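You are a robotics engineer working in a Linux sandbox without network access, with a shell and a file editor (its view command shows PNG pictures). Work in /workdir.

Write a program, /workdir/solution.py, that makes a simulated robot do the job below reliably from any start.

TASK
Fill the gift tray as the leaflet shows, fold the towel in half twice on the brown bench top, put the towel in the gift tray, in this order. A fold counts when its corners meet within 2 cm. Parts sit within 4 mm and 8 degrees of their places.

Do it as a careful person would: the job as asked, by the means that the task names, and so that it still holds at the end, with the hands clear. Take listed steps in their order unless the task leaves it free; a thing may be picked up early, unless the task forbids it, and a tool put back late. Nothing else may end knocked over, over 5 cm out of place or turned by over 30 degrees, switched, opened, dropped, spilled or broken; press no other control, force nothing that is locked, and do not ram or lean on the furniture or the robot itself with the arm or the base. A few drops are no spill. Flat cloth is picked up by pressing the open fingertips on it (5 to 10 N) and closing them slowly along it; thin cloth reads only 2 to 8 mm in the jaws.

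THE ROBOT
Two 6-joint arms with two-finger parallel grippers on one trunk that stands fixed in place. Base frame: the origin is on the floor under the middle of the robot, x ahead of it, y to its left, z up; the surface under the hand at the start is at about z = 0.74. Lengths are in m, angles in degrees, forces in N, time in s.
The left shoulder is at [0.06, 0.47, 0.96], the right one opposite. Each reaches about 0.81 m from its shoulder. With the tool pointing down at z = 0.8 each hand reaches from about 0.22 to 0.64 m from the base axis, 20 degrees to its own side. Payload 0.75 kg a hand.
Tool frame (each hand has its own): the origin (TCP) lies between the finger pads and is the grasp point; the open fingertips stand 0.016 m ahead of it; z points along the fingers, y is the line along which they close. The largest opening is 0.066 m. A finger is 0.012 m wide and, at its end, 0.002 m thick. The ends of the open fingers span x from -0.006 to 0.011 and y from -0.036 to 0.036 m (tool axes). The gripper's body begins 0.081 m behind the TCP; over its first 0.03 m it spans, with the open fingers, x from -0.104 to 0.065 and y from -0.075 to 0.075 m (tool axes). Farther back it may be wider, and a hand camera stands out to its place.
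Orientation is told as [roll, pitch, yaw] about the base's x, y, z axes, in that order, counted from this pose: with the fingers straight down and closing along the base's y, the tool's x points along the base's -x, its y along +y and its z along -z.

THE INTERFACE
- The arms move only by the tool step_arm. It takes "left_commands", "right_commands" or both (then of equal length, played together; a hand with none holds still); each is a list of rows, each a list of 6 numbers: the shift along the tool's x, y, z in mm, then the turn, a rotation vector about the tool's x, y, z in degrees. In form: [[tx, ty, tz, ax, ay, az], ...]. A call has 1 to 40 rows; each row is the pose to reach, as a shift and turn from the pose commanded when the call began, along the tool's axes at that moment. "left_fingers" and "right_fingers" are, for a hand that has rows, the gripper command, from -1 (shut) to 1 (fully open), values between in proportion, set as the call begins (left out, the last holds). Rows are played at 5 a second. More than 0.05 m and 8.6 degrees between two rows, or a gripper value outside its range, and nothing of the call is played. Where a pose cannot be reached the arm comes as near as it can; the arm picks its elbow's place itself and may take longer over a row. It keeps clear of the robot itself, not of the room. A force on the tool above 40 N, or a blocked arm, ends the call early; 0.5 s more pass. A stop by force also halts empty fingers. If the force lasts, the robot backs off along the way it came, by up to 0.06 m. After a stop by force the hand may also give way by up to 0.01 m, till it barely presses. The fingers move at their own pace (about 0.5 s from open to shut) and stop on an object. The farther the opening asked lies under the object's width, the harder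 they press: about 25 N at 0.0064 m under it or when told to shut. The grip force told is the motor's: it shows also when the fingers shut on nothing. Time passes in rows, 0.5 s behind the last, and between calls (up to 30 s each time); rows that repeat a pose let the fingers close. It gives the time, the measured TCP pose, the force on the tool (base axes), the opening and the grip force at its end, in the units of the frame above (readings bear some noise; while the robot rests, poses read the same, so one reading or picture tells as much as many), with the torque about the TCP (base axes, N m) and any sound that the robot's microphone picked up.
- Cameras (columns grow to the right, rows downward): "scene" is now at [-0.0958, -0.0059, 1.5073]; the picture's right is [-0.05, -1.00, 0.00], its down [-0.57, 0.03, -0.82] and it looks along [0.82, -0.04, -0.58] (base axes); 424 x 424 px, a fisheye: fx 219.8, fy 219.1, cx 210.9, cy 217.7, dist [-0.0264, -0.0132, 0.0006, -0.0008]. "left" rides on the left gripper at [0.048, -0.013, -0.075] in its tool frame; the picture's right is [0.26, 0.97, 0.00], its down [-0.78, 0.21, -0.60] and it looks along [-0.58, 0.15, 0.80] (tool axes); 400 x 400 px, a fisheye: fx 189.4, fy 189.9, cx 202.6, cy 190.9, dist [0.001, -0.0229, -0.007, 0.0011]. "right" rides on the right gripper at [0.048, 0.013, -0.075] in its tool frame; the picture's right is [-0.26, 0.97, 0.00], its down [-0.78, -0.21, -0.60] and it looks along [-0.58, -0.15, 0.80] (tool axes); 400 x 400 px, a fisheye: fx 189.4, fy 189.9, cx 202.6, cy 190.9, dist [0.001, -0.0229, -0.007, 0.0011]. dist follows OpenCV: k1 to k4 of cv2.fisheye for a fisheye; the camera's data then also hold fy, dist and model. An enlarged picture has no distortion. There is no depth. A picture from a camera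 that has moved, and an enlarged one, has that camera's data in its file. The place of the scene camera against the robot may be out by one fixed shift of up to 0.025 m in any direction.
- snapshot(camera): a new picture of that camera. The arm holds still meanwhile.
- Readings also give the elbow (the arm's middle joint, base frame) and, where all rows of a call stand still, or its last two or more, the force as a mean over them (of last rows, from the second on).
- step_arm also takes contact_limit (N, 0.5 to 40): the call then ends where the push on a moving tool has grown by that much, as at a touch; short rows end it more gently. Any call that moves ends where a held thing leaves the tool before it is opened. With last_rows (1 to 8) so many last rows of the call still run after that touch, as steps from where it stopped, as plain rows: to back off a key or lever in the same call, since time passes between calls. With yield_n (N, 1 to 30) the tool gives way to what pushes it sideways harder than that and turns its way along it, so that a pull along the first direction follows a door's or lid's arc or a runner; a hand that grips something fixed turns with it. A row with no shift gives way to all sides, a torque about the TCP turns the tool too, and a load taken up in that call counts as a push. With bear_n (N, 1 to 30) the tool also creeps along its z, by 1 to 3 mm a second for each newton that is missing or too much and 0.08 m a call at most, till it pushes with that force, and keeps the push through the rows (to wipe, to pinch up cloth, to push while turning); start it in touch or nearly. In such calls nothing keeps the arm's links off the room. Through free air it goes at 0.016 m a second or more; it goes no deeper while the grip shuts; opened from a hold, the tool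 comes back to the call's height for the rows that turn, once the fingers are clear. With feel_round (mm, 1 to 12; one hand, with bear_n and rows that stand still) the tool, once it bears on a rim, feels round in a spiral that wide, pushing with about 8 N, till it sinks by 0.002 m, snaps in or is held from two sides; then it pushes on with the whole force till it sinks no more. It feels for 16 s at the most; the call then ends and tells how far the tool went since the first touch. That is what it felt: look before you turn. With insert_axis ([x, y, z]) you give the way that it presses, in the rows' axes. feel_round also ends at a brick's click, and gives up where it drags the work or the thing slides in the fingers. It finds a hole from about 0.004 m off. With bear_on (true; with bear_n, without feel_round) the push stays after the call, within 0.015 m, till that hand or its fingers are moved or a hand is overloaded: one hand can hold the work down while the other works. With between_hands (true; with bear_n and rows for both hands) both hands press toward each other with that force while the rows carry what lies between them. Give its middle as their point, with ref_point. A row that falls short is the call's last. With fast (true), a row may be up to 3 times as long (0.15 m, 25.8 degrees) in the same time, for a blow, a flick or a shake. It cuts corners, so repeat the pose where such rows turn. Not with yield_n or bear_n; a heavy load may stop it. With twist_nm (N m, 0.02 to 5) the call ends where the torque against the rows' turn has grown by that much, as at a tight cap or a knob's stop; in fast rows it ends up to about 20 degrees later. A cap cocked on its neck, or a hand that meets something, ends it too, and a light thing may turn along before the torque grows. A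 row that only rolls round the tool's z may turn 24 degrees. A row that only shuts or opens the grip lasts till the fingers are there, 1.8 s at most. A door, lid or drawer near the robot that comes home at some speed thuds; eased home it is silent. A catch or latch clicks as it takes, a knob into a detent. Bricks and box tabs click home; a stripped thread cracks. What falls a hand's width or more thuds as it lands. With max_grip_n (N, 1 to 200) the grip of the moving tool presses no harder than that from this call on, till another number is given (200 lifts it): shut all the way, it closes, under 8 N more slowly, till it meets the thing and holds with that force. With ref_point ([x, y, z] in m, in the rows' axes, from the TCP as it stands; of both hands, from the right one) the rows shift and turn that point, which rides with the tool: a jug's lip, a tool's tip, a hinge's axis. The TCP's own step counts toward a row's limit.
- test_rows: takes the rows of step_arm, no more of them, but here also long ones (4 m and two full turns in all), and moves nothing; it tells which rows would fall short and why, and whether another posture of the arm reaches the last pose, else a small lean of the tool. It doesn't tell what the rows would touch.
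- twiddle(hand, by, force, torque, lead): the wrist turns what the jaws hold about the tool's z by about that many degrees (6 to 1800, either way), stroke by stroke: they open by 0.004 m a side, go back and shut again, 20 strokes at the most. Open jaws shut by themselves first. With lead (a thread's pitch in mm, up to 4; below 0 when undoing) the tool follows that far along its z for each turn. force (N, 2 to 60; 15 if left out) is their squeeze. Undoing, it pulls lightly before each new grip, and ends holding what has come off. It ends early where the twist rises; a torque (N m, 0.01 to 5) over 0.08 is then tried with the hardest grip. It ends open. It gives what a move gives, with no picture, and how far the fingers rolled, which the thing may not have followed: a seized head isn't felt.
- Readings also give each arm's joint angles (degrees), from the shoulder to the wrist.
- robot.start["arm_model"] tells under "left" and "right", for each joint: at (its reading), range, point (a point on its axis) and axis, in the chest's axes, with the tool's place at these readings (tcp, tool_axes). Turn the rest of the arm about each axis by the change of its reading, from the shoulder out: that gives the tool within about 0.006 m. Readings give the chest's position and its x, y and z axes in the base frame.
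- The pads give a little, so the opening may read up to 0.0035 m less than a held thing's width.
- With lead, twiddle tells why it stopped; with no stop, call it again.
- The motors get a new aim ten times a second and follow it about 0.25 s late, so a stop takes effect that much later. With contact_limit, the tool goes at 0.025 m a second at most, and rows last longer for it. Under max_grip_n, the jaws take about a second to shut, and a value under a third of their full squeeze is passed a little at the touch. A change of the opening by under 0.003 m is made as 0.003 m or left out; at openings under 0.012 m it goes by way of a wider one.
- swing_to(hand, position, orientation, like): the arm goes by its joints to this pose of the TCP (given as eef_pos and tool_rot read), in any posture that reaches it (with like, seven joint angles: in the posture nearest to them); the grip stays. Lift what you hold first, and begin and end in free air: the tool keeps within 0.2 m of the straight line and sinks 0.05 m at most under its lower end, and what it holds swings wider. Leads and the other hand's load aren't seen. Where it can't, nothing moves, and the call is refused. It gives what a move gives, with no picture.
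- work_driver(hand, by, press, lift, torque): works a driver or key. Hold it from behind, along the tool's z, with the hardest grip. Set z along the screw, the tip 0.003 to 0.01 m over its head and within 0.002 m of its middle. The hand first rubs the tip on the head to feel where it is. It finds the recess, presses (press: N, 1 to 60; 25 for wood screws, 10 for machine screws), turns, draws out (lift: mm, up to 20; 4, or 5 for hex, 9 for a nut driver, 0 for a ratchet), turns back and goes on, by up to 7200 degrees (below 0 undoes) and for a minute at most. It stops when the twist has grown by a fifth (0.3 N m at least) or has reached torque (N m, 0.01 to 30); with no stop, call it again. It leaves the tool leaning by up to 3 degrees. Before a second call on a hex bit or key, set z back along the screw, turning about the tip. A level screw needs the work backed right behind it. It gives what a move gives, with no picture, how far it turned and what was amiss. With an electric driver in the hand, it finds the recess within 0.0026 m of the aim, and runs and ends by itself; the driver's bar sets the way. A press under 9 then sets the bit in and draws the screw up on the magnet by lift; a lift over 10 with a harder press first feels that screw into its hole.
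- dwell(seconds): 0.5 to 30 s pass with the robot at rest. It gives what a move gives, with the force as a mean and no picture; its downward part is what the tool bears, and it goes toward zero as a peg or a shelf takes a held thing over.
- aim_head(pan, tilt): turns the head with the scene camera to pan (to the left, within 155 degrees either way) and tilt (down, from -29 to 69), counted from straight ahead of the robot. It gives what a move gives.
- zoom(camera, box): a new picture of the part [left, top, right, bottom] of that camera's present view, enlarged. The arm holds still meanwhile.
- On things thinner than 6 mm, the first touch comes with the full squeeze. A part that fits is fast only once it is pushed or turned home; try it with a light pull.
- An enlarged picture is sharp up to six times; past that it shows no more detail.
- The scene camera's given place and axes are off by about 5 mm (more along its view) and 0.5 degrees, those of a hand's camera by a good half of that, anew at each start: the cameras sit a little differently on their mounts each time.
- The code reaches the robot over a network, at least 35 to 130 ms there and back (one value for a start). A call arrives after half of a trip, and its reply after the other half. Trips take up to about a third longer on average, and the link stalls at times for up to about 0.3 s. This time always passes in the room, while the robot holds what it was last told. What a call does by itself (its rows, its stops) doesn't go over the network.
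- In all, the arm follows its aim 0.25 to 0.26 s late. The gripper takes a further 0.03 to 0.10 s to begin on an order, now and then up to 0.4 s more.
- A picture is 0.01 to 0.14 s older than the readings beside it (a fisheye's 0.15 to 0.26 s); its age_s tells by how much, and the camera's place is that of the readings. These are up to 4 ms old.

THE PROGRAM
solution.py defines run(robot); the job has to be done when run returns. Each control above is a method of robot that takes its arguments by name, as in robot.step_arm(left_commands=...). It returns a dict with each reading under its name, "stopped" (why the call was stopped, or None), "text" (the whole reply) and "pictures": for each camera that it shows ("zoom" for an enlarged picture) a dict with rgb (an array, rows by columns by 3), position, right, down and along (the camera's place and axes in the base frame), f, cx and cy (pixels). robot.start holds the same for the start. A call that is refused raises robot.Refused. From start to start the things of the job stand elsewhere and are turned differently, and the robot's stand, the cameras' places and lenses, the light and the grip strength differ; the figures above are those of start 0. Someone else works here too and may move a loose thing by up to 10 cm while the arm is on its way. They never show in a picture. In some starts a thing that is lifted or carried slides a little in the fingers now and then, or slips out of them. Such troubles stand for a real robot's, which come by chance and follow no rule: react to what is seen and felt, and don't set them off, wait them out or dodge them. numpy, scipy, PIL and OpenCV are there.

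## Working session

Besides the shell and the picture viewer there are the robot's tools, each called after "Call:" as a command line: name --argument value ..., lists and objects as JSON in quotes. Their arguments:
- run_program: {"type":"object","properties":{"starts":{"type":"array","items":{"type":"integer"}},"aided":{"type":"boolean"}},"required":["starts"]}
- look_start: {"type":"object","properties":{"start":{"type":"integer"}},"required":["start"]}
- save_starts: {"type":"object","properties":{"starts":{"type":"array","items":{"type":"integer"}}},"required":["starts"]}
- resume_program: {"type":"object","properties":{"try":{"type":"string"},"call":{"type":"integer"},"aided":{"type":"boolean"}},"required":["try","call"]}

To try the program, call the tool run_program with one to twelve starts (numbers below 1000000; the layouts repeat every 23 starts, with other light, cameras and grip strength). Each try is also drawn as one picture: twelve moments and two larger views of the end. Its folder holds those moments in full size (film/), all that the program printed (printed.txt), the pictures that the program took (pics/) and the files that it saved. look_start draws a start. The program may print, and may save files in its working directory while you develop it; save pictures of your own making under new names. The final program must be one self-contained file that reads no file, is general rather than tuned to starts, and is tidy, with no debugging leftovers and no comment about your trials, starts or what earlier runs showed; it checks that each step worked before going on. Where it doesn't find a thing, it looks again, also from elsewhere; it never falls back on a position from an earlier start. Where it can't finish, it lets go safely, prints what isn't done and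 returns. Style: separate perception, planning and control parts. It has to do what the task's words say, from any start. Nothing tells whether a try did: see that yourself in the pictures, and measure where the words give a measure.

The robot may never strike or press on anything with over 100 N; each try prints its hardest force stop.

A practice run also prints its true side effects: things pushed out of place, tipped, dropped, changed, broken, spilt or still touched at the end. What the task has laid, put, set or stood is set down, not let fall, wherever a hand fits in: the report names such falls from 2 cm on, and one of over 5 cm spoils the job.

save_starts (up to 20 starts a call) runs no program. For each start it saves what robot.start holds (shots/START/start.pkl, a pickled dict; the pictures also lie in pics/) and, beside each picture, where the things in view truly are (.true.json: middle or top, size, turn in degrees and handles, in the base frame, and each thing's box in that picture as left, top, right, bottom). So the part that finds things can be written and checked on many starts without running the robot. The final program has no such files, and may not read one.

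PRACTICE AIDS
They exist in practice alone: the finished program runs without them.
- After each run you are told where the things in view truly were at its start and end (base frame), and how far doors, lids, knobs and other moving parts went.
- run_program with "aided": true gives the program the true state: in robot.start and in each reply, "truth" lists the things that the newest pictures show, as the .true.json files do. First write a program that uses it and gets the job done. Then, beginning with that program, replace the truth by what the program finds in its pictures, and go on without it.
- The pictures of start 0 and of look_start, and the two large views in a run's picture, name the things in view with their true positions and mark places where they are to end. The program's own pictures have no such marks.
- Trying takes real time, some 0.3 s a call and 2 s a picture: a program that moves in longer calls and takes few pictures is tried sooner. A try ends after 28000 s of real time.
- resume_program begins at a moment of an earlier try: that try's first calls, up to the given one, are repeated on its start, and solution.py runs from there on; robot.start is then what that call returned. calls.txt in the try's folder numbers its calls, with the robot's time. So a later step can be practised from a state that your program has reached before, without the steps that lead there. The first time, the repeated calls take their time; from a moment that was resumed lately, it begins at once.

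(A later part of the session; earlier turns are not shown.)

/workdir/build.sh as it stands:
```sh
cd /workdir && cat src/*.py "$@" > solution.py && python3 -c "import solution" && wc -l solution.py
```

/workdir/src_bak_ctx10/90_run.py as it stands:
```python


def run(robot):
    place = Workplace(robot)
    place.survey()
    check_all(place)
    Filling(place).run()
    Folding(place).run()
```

```bash
cd /workdir && sh build.sh && wc -l solution.py src/*.py | tail -20 && python3 -m pyflakes solution.py | head; cat src/90_run.py; cat src/99_dev.py
```

```text
3063 solution.py
  3063 solution.py
    15 src/00_head.py
   127 src/10_geometry.py
   401 src/20_models.py
   364 src/30_perception.py
    72 src/35_calibration.py
   205 src/37_cloth.py
   319 src/50_planning.py
   351 src/55_cloth_plans.py
   183 src/60_control.py
   123 src/62_cloth_hands.py
   182 src/65_looking.py
   297 src/70_filling.py
   253 src/75_folding.py
    17 src/90_run.py
     4 src/98_resume.py
   150 src/99_dev.py
  6126 total


def run(robot):
    place = Workplace(robot)
    filling, folding = Filling(place), Folding(place)
    try:
        persist(place.survey, lambda: place.back_off(*HANDS), 2)
        check_all(place)
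        filling.run()
        folding.run()
    except Defeat as defeat:
        print(f"Giving up: {defeat}.")
        for step in (filling.put_down, folding.recover, lambda: place.park(*HANDS)):
            with contextlib.suppress(Setback):
                step()
    undone = filling.undone() + folding.undone()
    print(f"Not done: {'; '.join(undone)}." if undone else "The gift tray is filled, with the folded towel in it.")


# ---- development only ----
import pickle, traceback, time, zlib
np.set_printoptions(precision=1, suppress=True, linewidth=170)
DEV = {"log": [], "t": 0.0, "truth": {}}


def note(*a):
    print("[%d %.0fs]" % (len(DEV["log"]) - 1, DEV["t"]), *[round(float(x), 4) if isinstance(x, (float, np.floating)) else x for x in a], file=DEV.setdefault("file", None) or DEV.__setitem__("file", open("notes.txt", "w")) or DEV["file"], flush=True)


def print(*a, _print=print, **k):
    _print(*a, **k)
    if "file" not in k:
        note(*a)


def true_of(thing):
    t = DEV["truth"].get(getattr(thing, "name", "gift tray"))
    if t is None:
        return None
    return frame(np.array(t["centre"]) - thing.middle, about_z(np.radians(t["yaw"]))), t.get("tilt")


def check(thing, pose):
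    t = true_of(thing)
    if t:
        note("   truth-est", getattr(thing, "name", "tray"), (apply(t[0], thing.middle) - apply(pose, thing.middle)) * 1000,
             "" if getattr(thing, "round", False) else round(np.degrees(wrap(yaw_of(t[0]) - yaw_of(pose), np.pi)), 1), "tilt", t[1])


def check_seat(part):
    t, tr = true_of(part), true_of(TRAY)
    if t and tr:
        d = inverse(tr[0] @ TRAY.seat(part)) @ t[0]
        note("   true in seat", part.name, d[:3, 3] * 1000, "" if part.round else round(np.degrees(wrap(yaw_of(d), np.pi)), 1), "tilt", t[1])


def check_towel():
    t = DEV["truth"].get("towel")
    if t:
        note("   towel", (np.array(t["own_corners"]) * 1000 - [0, 0, 740]).round().astype(int).tolist())


def check_folds():
    t = DEV["truth"].get("towel")
    if t:
        c = np.array(t["own_corners"])[:, :2] * 1000
        note("   GAPS 14 23 | 12 34 13 24", [round(np.linalg.norm(c[a] - c[b])) for a, b in ((0, 3), (1, 2), (0, 1), (2, 3), (0, 2), (1, 3))], "open", t.get("lies_open"), "top", t.get("top_z"))


def stat(f, tag, yaw):
    f.eyes.close_up("scene", f.eyes.around(TRAY, 0.05) if tag in ("land3", "end") else box_corners((0.24, -0.15, 0.74), (0.66, 0.3, 0.8)))
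    t = DEV["truth"].get("towel")
    if t:
        c = np.array(t["own_corners"]) - [0, 0, BENCH_Z]
        if "order" not in DEV and tag in ("land1", "square", "packet"):
            local = c @ about_z(yaw)
            if tag == "packet":
                DEV["order"] = list(np.argsort(c[:, 2])[[3, 0, 1, 2]])
            else:
                left, right = np.argsort(-local[:, 1]).reshape(2, 2)
                left, right = left[np.argsort(c[left, 2])], right[np.argsort(c[right, 2])]
                DEV["order"] = [left[0], right[0], right[1], left[1]]
        c = c[DEV.get("order", [0, 1, 2, 3])]
        mm = lambda v: (np.asarray(v) @ about_z(yaw) * 1000).round().astype(int).tolist()
        o = c[1] * [1, 1, 0]
        note("STAT", tag, round(np.degrees(yaw)), "c2", (c[1] * 1000).round().astype(int).tolist(), "c1", mm(c[0] - o), "c3", mm(c[2] - o), "c4", mm(c[3] - o), "tips", [mm(f.hands.tips(h) - o - BENCH_Z * UP) for h in HANDS if f.hands.tips(h)[2] < 0.95], [f.arms.opening(h) for h in HANDS],
             "gaps", [round(1000 * np.linalg.norm((c[a] - c[b])[:2])) for a, b in ((0, 3), (1, 2), (0, 1), (2, 3), (0, 2), (1, 3))])


def check_all(place):
    for k, v in place.calibration.errors.items():
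        note("calib", k, np.r_[np.degrees(v[:6]), v[6:12] * 1000, np.degrees(v[12:])] if len(v) > 6 else v * 1000)
    for thing, pose in place.room.poses.items():
        if thing is not LEAFLET:
            check(thing, pose)


class Logged:
    def __init__(self, robot):
        self.robot, self.start, self.Refused = robot, robot.start, robot.Refused
        self.keep("start", {}, robot.start)

    def keep(self, name, kw, r):
        DEV["t"] = r.get("time_s", DEV["t"])
        for t in r.get("truth") or []:
            if "centre" in t:
                DEV["truth"][t["name"]] = t
        r = dict(r)
        r["pictures"] = {c: {**p, "rgb": cv2.imencode(".png", np.asarray(p["rgb"]))[1]} for c, p in r.get("pictures", {}).items()}
        if DEV.get("place"):
            r["errors"] = {k: v.copy() for k, v in DEV["place"].calibration.errors.items()}
            r["command"] = {k: v.copy() for k, v in DEV["place"].arms.command.items()}
            r["extra"] = copy.deepcopy(DEV.get("extra"))
            r["room"] = {getattr(k, "name", "tray"): v.copy() for k, v in DEV["place"].room.poses.items()}
        DEV["log"].append((name, kw, r))

    def __getattr__(self, name):
        def call(**kw):
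            r = getattr(self.robot, name)(**kw)
            self.keep(name, copy.deepcopy(kw), r)
            return r
        return call


_init = Workplace.__init__


def _logged_init(self, robot):
    _init(self, robot)
    DEV["place"] = self


Workplace.__init__ = _logged_init
_run = run


def resumed(robot):
    state = RESUME[min(RESUME, key=lambda k: abs(k[0] - robot.start["time_s"]) + 1000 * np.abs(np.subtract(k[1], robot.start["left_eef_pos"])).sum())]
    DEV["log"][0][2]["base"] = state
    robot.start = {**robot.start, "pictures": {c: robot.snapshot(camera=c)["pictures"][c] for c in ("scene", *HANDS)}}
    place = Workplace(robot)
    place.calibration.mounts, place.calibration.errors = state["mounts"], state["errors"]
    named = {"tray": TRAY, **{p.name: p for p in (*PARTS, LEAFLET)}}
    place.room.poses = {named[k]: v for k, v in state["room"].items() if k in named}
    place.eyes.balances = dict(state["balances"])
    place.room.seated = [p for p in PARTS if p in place.room.poses and np.linalg.norm(difference(place.room.poses[p], place.room.poses[TRAY] @ TRAY.seat(p))[:3]) < 0.015]
    if state.get("command"):
        place.arms.command = dict(state["command"])
        for hand in HANDS:
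            place.arms._learn(hand)
    DEV["extra"] = state.get("extra") or {}
    place.room.bench_edge = spot_bench_edge(place.eyes.glance("scene"))
    return place


def run(robot):
    t0 = time.time()
    try:
        if robot.start["time_s"] > 1:
            experiment(resumed(Logged(robot)))
        else:
            _run(Logged(robot))
    except Exception:
        print(" | ".join(l.strip()[20:] if "File" in l else l for l in traceback.format_exc().splitlines() if "File" in l or not l.startswith(" "))[-300:])
    finally:
        note("real", time.time() - t0, "cpu", time.process_time())
        pickle.dump(DEV["log"], open("log.pkl", "wb"))
python3.13: No module named pyflakes
```

Call:
run_program --starts '[24,29,32,33,34,36,37,38,39,43,45,42]' --aided true

```text
start 24: the program ran to its end; ended at 744 s after 395 calls; force stops 0; side effects: none; picture: runs/084_start24/film.png
truly, at the start (base frame, m): gift tray middle [0.532, -0.267, 0.76], turned -95.0 degrees; hair mask jar middle [0.364, 0.114, 0.765], turned 147.0 degrees; shampoo bar box middle [0.431, 0.013, 0.775], turned 162.0 degrees; hair oil bottle middle [0.644, 0.155, 0.785], turned 2.0 degrees; hair tie box middle [0.48, 0.089, 0.78], turned -3.0 degrees; hair mist bottle middle [0.636, -0.016, 0.789], turned -88.0 degrees; conditioner bottle middle [0.606, 0.064, 0.799], turned 85.0 degrees; towel middle [0.485, 0.382, 0.758], its own corners [[0.395, 0.468, 0.775], [0.488, 0.401, 0.743], [0.653, 0.297, 0.743], [0.413, 0.232, 0.743]], 36% lying open; brown bench top top [0.655, 0.12, 0.74], turned -90.0 degrees; gift tray top [0.529, -0.3, 0.744], turned -95.0 degrees
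truly, at the end (base frame, m): gift tray middle [0.532, -0.267, 0.76], turned -95.0 degrees; hair mask jar middle [0.419, -0.169, 0.769], turned 26.0 degrees; shampoo bar box middle [0.474, -0.174, 0.779], turned -96.0 degrees; hair oil bottle middle [0.521, -0.178, 0.789], turned -68.0 degrees; hair tie box middle [0.569, -0.183, 0.784], turned -95.0 degrees; hair mist bottle middle [0.615, -0.186, 0.793], turned 177.0 degrees; conditioner bottle middle [0.667, -0.191, 0.803], turned 62.0 degrees; towel middle [0.374, 0.204, 0.743], its own corners [[0.315, 0.449, 0.743], [0.454, 0.334, 0.743], [0.444, -0.053, 0.743], [0.26, -0.005, 0.662]], 76% lying open; brown bench top top [0.655, 0.12, 0.74], turned -90.0 degrees; gift tray top [0.529, -0.3, 0.744], turned -95.0 degrees; wide lock lid middle [0.5, -0.795, 0.757], turned -99.0 degrees; sun fluid box middle [0.585, -0.72, 0.789], turned -75.0 degrees
Setback: the right hand does not reach the towel.
Setback: the left hand does not reach the towel.
Setback: the left hand does not reach the towel.
Setback: the left hand does not reach the towel.
Setback: the left hand does not reach the towel.
Setback: the hands cannot take the towel's short edge between them.
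Setback: the hands cannot take the towel's short edge between them.
Giving up: the hands cannot take the towel's short edge between them.
Not done: fold the towel in half; fold the towel in half again; put the towel in the gift tray.

start 29: the program ran to its end; ended at 780 s after 378 calls; force stops 2, the hardest at 40 N; side effects: none; picture: runs/084_start29/film.png
truly, at the start (base frame, m): gift tray middle [0.453, -0.351, 0.76], turned 79.0 degrees; hair mask jar middle [0.401, 0.001, 0.765], turned 70.0 degrees; shampoo bar box middle [0.292, -0.13, 0.775], turned -47.0 degrees; hair oil bottle middle [0.462, -0.153, 0.785], turned -167.0 degrees; hair tie box middle [0.515, -0.036, 0.78], turned -120.0 degrees; hair mist bottle middle [0.6, -0.008, 0.789], turned -84.0 degrees; conditioner bottle middle [0.616, -0.088, 0.799], turned 164.0 degrees; towel middle [0.375, 0.266, 0.759], its own corners [[0.261, 0.33, 0.767], [0.369, 0.286, 0.743], [0.527, 0.227, 0.743], [0.339, 0.105, 0.743]], 34% lying open; brown bench top top [0.605, 0.02, 0.74], turned -90.0 degrees; gift tray top [0.46, -0.319, 0.744], turned 79.0 degrees
truly, at the end (base frame, m): gift tray middle [0.452, -0.351, 0.76], turned 79.0 degrees; hair mask jar middle [0.555, -0.461, 0.769], turned 29.0 degrees; shampoo bar box middle [0.5, -0.45, 0.779], turned -101.0 degrees; hair oil bottle middle [0.452, -0.44, 0.789], turned 136.0 degrees; hair tie box middle [0.406, -0.431, 0.784], turned -100.0 degrees; hair mist bottle middle [0.361, -0.423, 0.793], turned 175.0 degrees; conditioner bottle middle [0.31, -0.411, 0.803], turned 63.0 degrees; towel middle [0.45, -0.322, 0.761], its own corners [[0.573, -0.291, 0.783], [0.34, -0.335, 0.787], [0.612, -0.273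, 0.747], [0.6, -0.296, 0.755]], 27% lying open; brown bench top top [0.605, 0.02, 0.74], turned -90.0 degrees; gift tray top [0.458, -0.319, 0.744], turned 79.0 degrees; sun fluid box middle [0.535, -0.82, 0.789], turned -75.0 degrees; wide lock lid middle [0.45, -0.895, 0.757], turned -99.0 degrees
Setback: the arm stopped in row 2 (right hand): the force on the tool passed its limit at 40 N (the readings are from after the stop); the commanded pose is now the measured one.
Setback: the arm stopped in row 2 (right hand): the force on the tool passed its limit at 40 N (the readings are from after the stop); the commanded pose is now the measured one.
Giving up: odd shape.
Not done: put the towel in the gift tray.

start 32: the program ran to its end; ended at 731 s after 381 calls; force stops 0; side effects: none; picture: runs/084_start32/film.png
truly, at the start (base frame, m): gift tray middle [0.452, -0.403, 0.76], turned -96.0 degrees; hair mask jar middle [0.475, -0.152, 0.765], turned -27.0 degrees; shampoo bar box middle [0.639, -0.148, 0.775], turned -19.0 degrees; hair oil bottle middle [0.375, -0.085, 0.785], turned -126.0 degrees; hair tie box middle [0.277, -0.152, 0.78], turned -11.0 degrees; hair mist bottle middle [0.529, -0.218, 0.789], turned -63.0 degrees; conditioner bottle middle [0.615, -0.063, 0.799], turned 174.0 degrees; towel middle [0.361, 0.162, 0.758], its own corners [[0.245, 0.245, 0.743], [0.364, 0.182, 0.743], [0.526, 0.079, 0.743], [0.287, 0.011, 0.743]], 36% lying open; brown bench top top [0.605, -0.08, 0.74], turned -90.0 degrees; gift tray top [0.449, -0.436, 0.744], turned -96.0 degrees
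truly, at the end (base frame, m): gift tray middle [0.451, -0.404, 0.76], turned -95.0 degrees; hair mask jar middle [0.337, -0.305, 0.769], turned -10.0 degrees; shampoo bar box middle [0.393, -0.31, 0.779], turned 85.0 degrees; hair oil bottle middle [0.442, -0.314, 0.789], turned -180.0 degrees; hair tie box middle [0.49, -0.319, 0.784], turned 85.0 degrees; hair mist bottle middle [0.533, -0.324, 0.793], turned -84.0 degrees; conditioner bottle middle [0.586, -0.329, 0.803], turned -161.0 degrees; towel middle [0.445, -0.435, 0.756], its own corners [[0.334, -0.475, 0.766], [0.334, -0.495, 0.747], [0.324, -0.493, 0.75], [0.328, -0.496, 0.766]], 27% lying open; brown bench top top [0.605, -0.08, 0.74], turned -90.0 degrees; gift tray top [0.448, -0.437, 0.744], turned -95.0 degrees
Setback: the hair mask jar is not where it was.
The gift tray is filled, with the folded towel in it.

start 33: the program ran to its end; ended at 713 s after 369 calls; force stops 0; side effects: none; picture: runs/084_start33/film.png
truly, at the start (base frame, m): gift tray middle [0.478, -0.345, 0.76], turned -5.0 degrees; hair mask jar middle [0.304, -0.05, 0.765], turned -170.0 degrees; shampoo bar box middle [0.471, 0.058, 0.775], turned 73.0 degrees; hair oil bottle middle [0.421, -0.09, 0.785], turned -14.0 degrees; hair tie box middle [0.526, -0.119, 0.78], turned -69.0 degrees; hair mist bottle middle [0.498, -0.021, 0.789], turned -75.0 degrees; conditioner bottle middle [0.603, -0.099, 0.799], turned 2.0 degrees; towel middle [0.376, 0.276, 0.758], its own corners [[0.275, 0.381, 0.743], [0.384, 0.295, 0.743], [0.523, 0.169, 0.743], [0.274, 0.146, 0.743]], 37% lying open; brown bench top top [0.605, 0.02, 0.74], turned -90.0 degrees; gift tray top [0.51, -0.348, 0.744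], turned -5.0 degrees
truly, at the end (base frame, m): gift tray middle [0.477, -0.344, 0.76], turned -5.0 degrees; hair mask jar middle [0.379, -0.457, 0.769], turned 170.0 degrees; shampoo bar box middle [0.384, -0.402, 0.779], turned 175.0 degrees; hair oil bottle middle [0.388, -0.354, 0.789], turned 15.0 degrees; hair tie box middle [0.392, -0.307, 0.784], turned -6.0 degrees; hair mist bottle middle [0.396, -0.262, 0.793], turned -50.0 degrees; conditioner bottle middle [0.399, -0.209, 0.803], turned 43.0 degrees; towel middle [0.501, -0.344, 0.756], its own corners [[0.548, -0.443, 0.777], [0.559, -0.456, 0.747], [0.565, -0.454, 0.751], [0.569, -0.462, 0.756]], 27% lying open; brown bench top top [0.605, 0.02, 0.74], turned -90.0 degrees; gift tray top [0.51, -0.347, 0.744], turned -5.0 degrees; sun fluid box middle [0.535, -0.82, 0.789], turned -75.0 degrees; wide lock lid middle [0.45, -0.895, 0.757], turned -99.0 degrees
Setback: the arm stopped in row 7 (left hand): the held thing left the tool; the commanded pose is now the measured one.
The gift tray is filled, with the folded towel in it.

start 34: the program ran to its end; ended at 600 s after 338 calls; force stops 0; side effects: none; picture: runs/084_start34/film.png
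truly, at the start (base frame, m): gift tray middle [0.489, -0.276, 0.76], turned -159.0 degrees; hair mask jar middle [0.309, -0.003, 0.765], turned -157.0 degrees; shampoo bar box middle [0.361, 0.098, 0.775], turned 6.0 degrees; hair oil bottle middle [0.692, 0.111, 0.785], turned -28.0 degrees; hair tie box middle [0.559, 0.016, 0.78], turned 94.0 degrees; hair mist bottle middle [0.582, 0.088, 0.789], turned -115.0 degrees; conditioner bottle middle [0.481, -0.037, 0.799], turned 172.0 degrees; towel middle [0.417, 0.367, 0.758], its own corners [[0.304, 0.456, 0.743], [0.422, 0.388, 0.743], [0.578, 0.286, 0.743], [0.34, 0.218, 0.743]], 37% lying open; brown bench top top [0.605, 0.12, 0.74], turned -90.0 degrees; gift tray top [0.458, -0.288, 0.744], turned -159.0 degrees
truly, at the end (base frame, m): gift tray middle [0.489, -0.277, 0.76], turned -158.0 degrees; hair mask jar middle [0.527, -0.132, 0.769], turned 149.0 degrees; shampoo bar box middle [0.547, -0.183, 0.779], turned 21.0 degrees; hair oil bottle middle [0.565, -0.228, 0.789], turned -65.0 degrees; hair tie box middle [0.581, -0.271, 0.784], turned 22.0 degrees; hair mist bottle middle [0.598, -0.315, 0.793], turned 146.0 degrees; conditioner bottle middle [0.618, -0.362, 0.803], turned 89.0 degrees; towel middle [0.358, 0.202, 0.748], its own corners [[0.276, 0.435, 0.743], [0.397, 0.341, 0.743], [0.493, -0.024, 0.743], [0.241, -0.05, 0.744]], 81% lying open; brown bench top top [0.605, 0.12, 0.74], turned -90.0 degrees; gift tray top [0.458, -0.29, 0.744], turned -158.0 degrees; sun fluid box middle [0.535, -0.72, 0.789], turned -75.0 degrees; wide lock lid middle [0.45, -0.795, 0.757], turned -99.0 degrees; tall security case middle [0.555, -0.81, 0.783], turned -78.0 degrees
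Setback: the towel's corner is not where it should be.
Setback: the left hand does not reach the towel.
Setback: the left hand does not reach the towel.
Setback: the left hand does not reach the towel.
Setback: the left hand does not reach the towel.
Setback: the left hand does not reach the towel.
Setback: the left hand does not reach the towel.
Giving up: the left hand does not reach the towel.
Not done: fold the towel in half; fold the towel in half again; put the towel in the gift tray.

start 36: the program ran to its end; ended at 546 s after 314 calls; force stops 0; side effects: none; picture: runs/084_start36/film.png
truly, at the start (base frame, m): gift tray middle [0.556, -0.271, 0.76], turned -116.0 degrees; hair mask jar middle [0.316, 0.121, 0.765], turned -97.0 degrees; shampoo bar box middle [0.485, 0.02, 0.775], turned 104.0 degrees; hair oil bottle middle [0.356, 0.015, 0.785], turned 72.0 degrees; hair tie box middle [0.312, -0.162, 0.78], turned 166.0 degrees; hair mist bottle middle [0.585, 0.054, 0.789], turned -65.0 degrees; conditioner bottle middle [0.658, 0.116, 0.799], turned -68.0 degrees; towel middle [0.538, 0.317, 0.759], its own corners [[0.465, 0.442, 0.743], [0.545, 0.336, 0.743], [0.659, 0.185, 0.743], [0.413, 0.217, 0.743]], 34% lying open; brown bench top top [0.655, 0.07, 0.74], turned -90.0 degrees; gift tray top [0.541, -0.3, 0.744], turned -116.0 degrees
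truly, at the end (base frame, m): gift tray middle [0.559, -0.27, 0.76], turned -116.0 degrees; hair mask jar middle [0.488, -0.136, 0.769], turned -123.0 degrees; shampoo bar box middle [0.539, -0.162, 0.779], turned 65.0 degrees; hair oil bottle middle [0.582, -0.182, 0.789], turned 1.0 degrees; hair tie box middle [0.625, -0.203, 0.784], turned -116.0 degrees; hair mist bottle middle [0.665, -0.223, 0.793], turned -139.0 degrees; conditioner bottle middle [0.712, -0.245, 0.803], turned 175.0 degrees; towel middle [0.428, 0.189, 0.747], its own corners [[0.42, 0.432, 0.743], [0.52, 0.309, 0.743], [0.477, -0.073, 0.743], [0.245, -0.005, 0.713]], 82% lying open; brown bench top top [0.655, 0.07, 0.74], turned -90.0 degrees; gift tray top [0.544, -0.299, 0.744], turned -116.0 degrees; wide lock lid middle [0.5, -0.845, 0.757], turned -99.0 degrees; sun fluid box middle [0.585, -0.77, 0.789], turned -75.0 degrees
Setback: the towel's corner is not where it should be.
Setback: the left hand does not reach the towel.
Setback: the left hand does not reach the towel.
Setback: the left hand does not reach the towel.
Setback: the left hand does not reach the towel.
Setback: the left hand does not reach the towel.
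Setback: the left hand does not reach the towel.
Giving up: the left hand does not reach the towel.
Not done: fold the towel in half; fold the towel in half again; put the towel in the gift tray.

start 37: the program ran to its end; ended at 698 s after 343 calls; force stops 0; side effects: none; picture: runs/084_start37/film.png
truly, at the start (base frame, m): gift tray middle [0.463, -0.398, 0.76], turned 24.0 degrees; hair mask jar middle [0.307, 0.005, 0.765], turned 178.0 degrees; shampoo bar box middle [0.531, -0.09, 0.775], turned 143.0 degrees; hair oil bottle middle [0.371, -0.071, 0.785], turned 84.0 degrees; hair tie box middle [0.295, -0.141, 0.78], turned 119.0 degrees; hair mist bottle middle [0.603, -0.102, 0.789], turned -75.0 degrees; conditioner bottle middle [0.412, -0.147, 0.799], turned -168.0 degrees; towel middle [0.396, 0.221, 0.757], its own corners [[0.3, 0.32, 0.765], [0.404, 0.242, 0.743], [0.547, 0.107, 0.743], [0.299, 0.088, 0.743]], 36% lying open; brown bench top top [0.605, -0.03, 0.74], turned -90.0 degrees; gift tray top [0.493, -0.384, 0.744], turned 24.0 degrees; gift set leaflet middle [0.804, -0.4, 0.873], turned -89.0 degrees
truly, at the end (base frame, m): gift tray middle [0.463, -0.397, 0.76], turned 24.0 degrees; hair mask jar middle [0.433, -0.544, 0.769], turned -172.0 degrees; shampoo bar box middle [0.409, -0.493, 0.779], turned 24.0 degrees; hair oil bottle middle [0.389, -0.45, 0.789], turned -42.0 degrees; hair tie box middle [0.37, -0.407, 0.784], turned 24.0 degrees; hair mist bottle middle [0.351, -0.365, 0.793], turned -140.0 degrees; conditioner bottle middle [0.33, -0.319, 0.803], turned -129.0 degrees; towel middle [0.485, -0.373, 0.758], its own corners [[0.575, -0.477, 0.76], [0.48, -0.337, 0.747],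 [0.609, -0.469, 0.748], [0.606, -0.47, 0.754]], 30% lying open; brown bench top top [0.605, -0.03, 0.74], turned -90.0 degrees; gift tray top [0.493, -0.384, 0.744], turned 24.0 degrees
The gift tray is filled, with the folded towel in it.

start 38: the program ran to its end; ended at 677 s after 349 calls; force stops 0; side effects: none; picture: runs/084_start38/film.png
truly, at the start (base frame, m): gift tray middle [0.436, -0.301, 0.76], turned -88.0 degrees; hair mask jar middle [0.316, -0.009, 0.765], turned -15.0 degrees; shampoo bar box middle [0.448, 0.063, 0.775], turned 68.0 degrees; hair oil bottle middle [0.275, 0.09, 0.785], turned 10.0 degrees; hair tie box middle [0.338, -0.131, 0.78], turned 54.0 degrees; hair mist bottle middle [0.47, -0.078, 0.789], turned -114.0 degrees; conditioner bottle middle [0.549, -0.01, 0.799], turned 73.0 degrees; towel middle [0.413, 0.318, 0.758], its own corners [[0.296, 0.407, 0.743], [0.415, 0.34, 0.743], [0.577, 0.243, 0.743], [0.338, 0.172, 0.743]], 35% lying open; brown bench top top [0.555, 0.07, 0.74], turned -90.0 degrees; gift tray top [0.437, -0.334, 0.744], turned -88.0 degrees; gift set leaflet middle [0.757, -0.28, 0.873], turned -82.0 degrees
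truly, at the end (base frame, m): gift tray middle [0.434, -0.302, 0.76], turned -88.0 degrees; hair mask jar middle [0.308, -0.219, 0.769], turned -13.0 degrees; shampoo bar box middle [0.365, -0.217, 0.779], turned 92.0 degrees; hair oil bottle middle [0.414, -0.215, 0.789], turned -64.0 degrees; hair tie box middle [0.46, -0.214, 0.784], turned 92.0 degrees; hair mist bottle middle [0.506, -0.211, 0.793], turned -141.0 degrees; conditioner bottle middle [0.558, -0.209, 0.803], turned 30.0 degrees; towel middle [0.452, -0.34, 0.756], its own corners [[0.545, -0.278, 0.771], [0.556, -0.262, 0.747], [0.562, -0.258, 0.751], [0.557, -0.263, 0.769]], 27% lying open; brown bench top top [0.555, 0.07, 0.74], turned -90.0 degrees; gift tray top [0.436, -0.335, 0.744], turned -88.0 degrees; sun fluid box middle [0.485, -0.77, 0.789], turned -75.0 degrees; wide lock lid middle [0.4, -0.845, 0.757], turned -99.0 degrees; tall security case middle [0.505, -0.86, 0.783], turned -78.0 degrees
The gift tray is filled, with the folded towel in it.

start 39: the program ran to its end; ended at 868 s after 422 calls; force stops 0; side effects: none; picture: runs/084_start39/film.png
truly, at the start (base frame, m): gift tray middle [0.48, -0.325, 0.76], turned -73.0 degrees; hair mask jar middle [0.41, 0.019, 0.765], turned -107.0 degrees; shampoo bar box middle [0.578, -0.01, 0.775], turned -3.0 degrees; hair oil bottle middle [0.385, -0.063, 0.785], turned 105.0 degrees; hair tie box middle [0.329, -0.043, 0.78], turned 116.0 degrees; hair mist bottle middle [0.617, -0.078, 0.789], turned -120.0 degrees; conditioner bottle middle [0.457, -0.075, 0.799], turned 110.0 degrees; towel middle [0.479, 0.276, 0.758], its own corners [[0.35, 0.346, 0.743], [0.478, 0.296, 0.743], [0.623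, 0.212, 0.743], [0.414, 0.121, 0.743]], 36% lying open; brown bench top top [0.605, 0.02, 0.74], turned -90.0 degrees; gift tray top [0.49, -0.356, 0.744], turned -73.0 degrees
truly, at the end (base frame, m): gift tray middle [0.48, -0.325, 0.76], turned -73.0 degrees; hair mask jar middle [0.338, -0.277, 0.769], turned -165.0 degrees; shampoo bar box middle [0.392, -0.261, 0.779], turned 107.0 degrees; hair oil bottle middle [0.439, -0.245, 0.789], turned 106.0 degrees; hair tie box middle [0.483, -0.233, 0.784], turned 107.0 degrees; hair mist bottle middle [0.526, -0.219, 0.793], turned -149.0 degrees; conditioner bottle middle [0.576, -0.204, 0.803], turned 104.0 degrees; towel middle [0.495, 0.05, 0.753], its own corners [[0.521, -0.073, 0.764], [0.53, -0.07, 0.743], [0.539, -0.074, 0.745], [0.52, -0.08, 0.756]], 27% lying open; brown bench top top [0.605, 0.02, 0.74], turned -90.0 degrees; gift tray top [0.49, -0.357, 0.744], turned -73.0 degrees; sun fluid box middle [0.535, -0.82, 0.789], turned -75.0 degrees; wide lock lid middle [0.45, -0.895, 0.757], turned -99.0 degrees
Setback: the arm did not get there.
Setback: the right hand does not reach the towel.
Setback: the right hand does not reach the towel.
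Setback: the right hand does not reach the towel.
Setback: the right hand does not reach the towel.
Setback: the right hand does not reach the towel.
Setback: the right hand does not reach the towel.
Giving up: the right hand does not reach the towel.
Not done: put the towel in the gift tray.

start 43: the program ran to its end; ended at 774 s after 397 calls; force stops 0; side effects: none; picture: runs/084_start43/film.png
truly, at the start (base frame, m): gift tray middle [0.485, -0.315, 0.76], turned 26.0 degrees; hair mask jar middle [0.472, 0.071, 0.765], turned 142.0 degrees; shampoo bar box middle [0.437, -0.03, 0.775], turned 25.0 degrees; hair oil bottle middle [0.506, 0.001, 0.785], turned 87.0 degrees; hair tie box middle [0.548, 0.073, 0.78], turned 179.0 degrees; hair mist bottle middle [0.575, -0.072, 0.789], turned -70.0 degrees; conditioner bottle middle [0.342, -0.053, 0.799], turned -50.0 degrees; towel middle [0.514, 0.318, 0.758], its own corners [[0.396, 0.395, 0.743], [0.52, 0.338, 0.743], [0.685, 0.254, 0.743], [0.453, 0.162, 0.743]], 37% lying open; brown bench top top [0.655, 0.07, 0.74], turned -90.0 degrees; gift tray top [0.515, -0.3, 0.744], turned 26.0 degrees
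truly, at the end (base frame, m): gift tray middle [0.484, -0.314, 0.76], turned 26.0 degrees; hair mask jar middle [0.459, -0.462, 0.769], turned -178.0 degrees; shampoo bar box middle [0.434, -0.412, 0.779], turned 26.0 degrees; hair oil bottle middle [0.413, -0.368, 0.789], turned -21.0 degrees; hair tie box middle [0.392, -0.327, 0.784], turned 26.0 degrees; hair mist bottle middle [0.372, -0.286, 0.793], turned -119.0 degrees; conditioner bottle middle [0.35, -0.24, 0.803], turned -23.0 degrees; towel middle [0.513, -0.303, 0.755], its own corners [[0.612, -0.373, 0.773], [0.619, -0.37, 0.747], [0.625, -0.369, 0.752], [0.625, -0.372, 0.764]], 27% lying open; brown bench top top [0.655, 0.07, 0.74], turned -90.0 degrees; gift tray top [0.514, -0.3, 0.744], turned 26.0 degrees; sun fluid box middle [0.585, -0.77, 0.789], turned -75.0 degrees; wide lock lid middle [0.5, -0.845, 0.757], turned -99.0 degrees
Setback: something is in the way to the hair mask jar.
The gift tray is filled, with the folded towel in it.

start 45: the program ran to its end; ended at 719 s after 381 calls; force stops 0; side effects: hair towel on the floor; picture: runs/084_start45/film.png
truly, at the start (base frame, m): gift tray middle [0.471, -0.349, 0.76], turned -103.0 degrees; hair mask jar middle [0.31, -0.019, 0.765], turned -104.0 degrees; shampoo bar box middle [0.379, -0.129, 0.775], turned -69.0 degrees; hair oil bottle middle [0.526, 0.0, 0.785], turned 9.0 degrees; hair tie box middle [0.539, -0.081, 0.78], turned 126.0 degrees; hair mist bottle middle [0.478, -0.066, 0.789], turned -104.0 degrees; conditioner bottle middle [0.598, 0.023, 0.799], turned 34.0 degrees; towel middle [0.367, 0.244, 0.758], its own corners [[0.248, 0.324, 0.743], [0.369, 0.264, 0.743], [0.53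, 0.169, 0.743], [0.297, 0.093, 0.743]], 36% lying open; brown bench top top [0.605, 0.02, 0.74], turned -90.0 degrees; gift tray top [0.464, -0.381, 0.744], turned -103.0 degrees
truly, at the end (base frame, m): gift tray middle [0.472, -0.35, 0.76], turned -103.0 degrees; hair mask jar middle [0.374, -0.236, 0.769], turned -127.0 degrees; shampoo bar box middle [0.427, -0.25, 0.779], turned -103.0 degrees; hair oil bottle middle [0.474, -0.259, 0.789], turned -48.0 degrees; hair tie box middle [0.521, -0.271, 0.784], turned -103.0 degrees; hair mist bottle middle [0.565, -0.28, 0.793], turned -147.0 degrees; conditioner bottle middle [0.614, -0.293, 0.803], turned -53.0 degrees; towel middle [0.26, 0.675, 0.016], its own corners [[0.09, 0.669, 0.003], [0.26, 0.645, 0.003], [0.261, 0.607, 0.016], [0.11, 0.626, 0.012]], 34% lying open; brown bench top top [0.605, 0.02, 0.74], turned -90.0 degrees; gift tray top [0.465, -0.382, 0.744], turned -103.0 degrees; sun fluid box middle [0.535, -0.82, 0.789], turned -75.0 degrees; wide lock lid middle [0.45, -0.895, 0.757], turned -99.0 degrees
Setback: the hair mask jar is not where it was.
Setback: the towel slipped from the fingers.
Giving up: odd shape.
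Not done: fold the towel in half again; put the towel in the gift tray.

start 42: the program ran to its end; ended at 784 s after 399 calls; force stops 1, the hardest at 40 N; side effects: none; picture: runs/084_start42/film.png
truly, at the start (base frame, m): gift tray middle [0.466, -0.284, 0.76], turned -93.0 degrees; hair mask jar middle [0.323, -0.001, 0.765], turned 148.0 degrees; shampoo bar box middle [0.468, -0.093, 0.775], turned -84.0 degrees; hair oil bottle middle [0.63, 0.061, 0.785], turned -84.0 degrees; hair tie box middle [0.425, 0.056, 0.78], turned -134.0 degrees; hair mist bottle middle [0.565, 0.025, 0.789], turned -89.0 degrees; conditioner bottle middle [0.511, 0.001, 0.799], turned 85.0 degrees; towel middle [0.506, 0.348, 0.759], its own corners [[0.417, 0.432, 0.775], [0.508, 0.365, 0.743], [0.669, 0.255, 0.743], [0.422, 0.202, 0.743]], 35% lying open; brown bench top top [0.655, 0.07, 0.74], turned -90.0 degrees; gift tray top [0.464, -0.317, 0.744], turned -93.0 degrees
truly, at the end (base frame, m): gift tray middle [0.466, -0.284, 0.76], turned -93.0 degrees; hair mask jar middle [0.349, -0.189, 0.769], turned 130.0 degrees; shampoo bar box middle [0.405, -0.193, 0.779], turned -93.0 degrees; hair oil bottle middle [0.454, -0.194, 0.789], turned -153.0 degrees; hair tie box middle [0.501, -0.197, 0.784], turned -93.0 degrees; hair mist bottle middle [0.546, -0.2, 0.793], turned -48.0 degrees; conditioner bottle middle [0.597, -0.202, 0.803], turned 53.0 degrees; towel middle [0.475, -0.319, 0.755], its own corners [[0.577, -0.264, 0.773], [0.585, -0.259, 0.747], [0.589, -0.249, 0.75], [0.591, -0.249, 0.758]], 27% lying open; brown bench top top [0.655, 0.07, 0.74], turned -90.0 degrees; gift tray top [0.464, -0.317, 0.744], turned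 -93.0 degrees; sun fluid box middle [0.585, -0.77, 0.789], turned -75.0 degrees; wide lock lid middle [0.5, -0.845, 0.757], turned -99.0 degrees
Setback: the arm stopped in row 6 (right hand): the held thing left the tool; the commanded pose is now the measured one.
Setback: the arm stopped in row 2 (right hand): the force on the tool passed its limit at 40 N (the readings are from after the stop); the commanded pose is now the measured one.
The gift tray is filled, with the folded towel in it.
```

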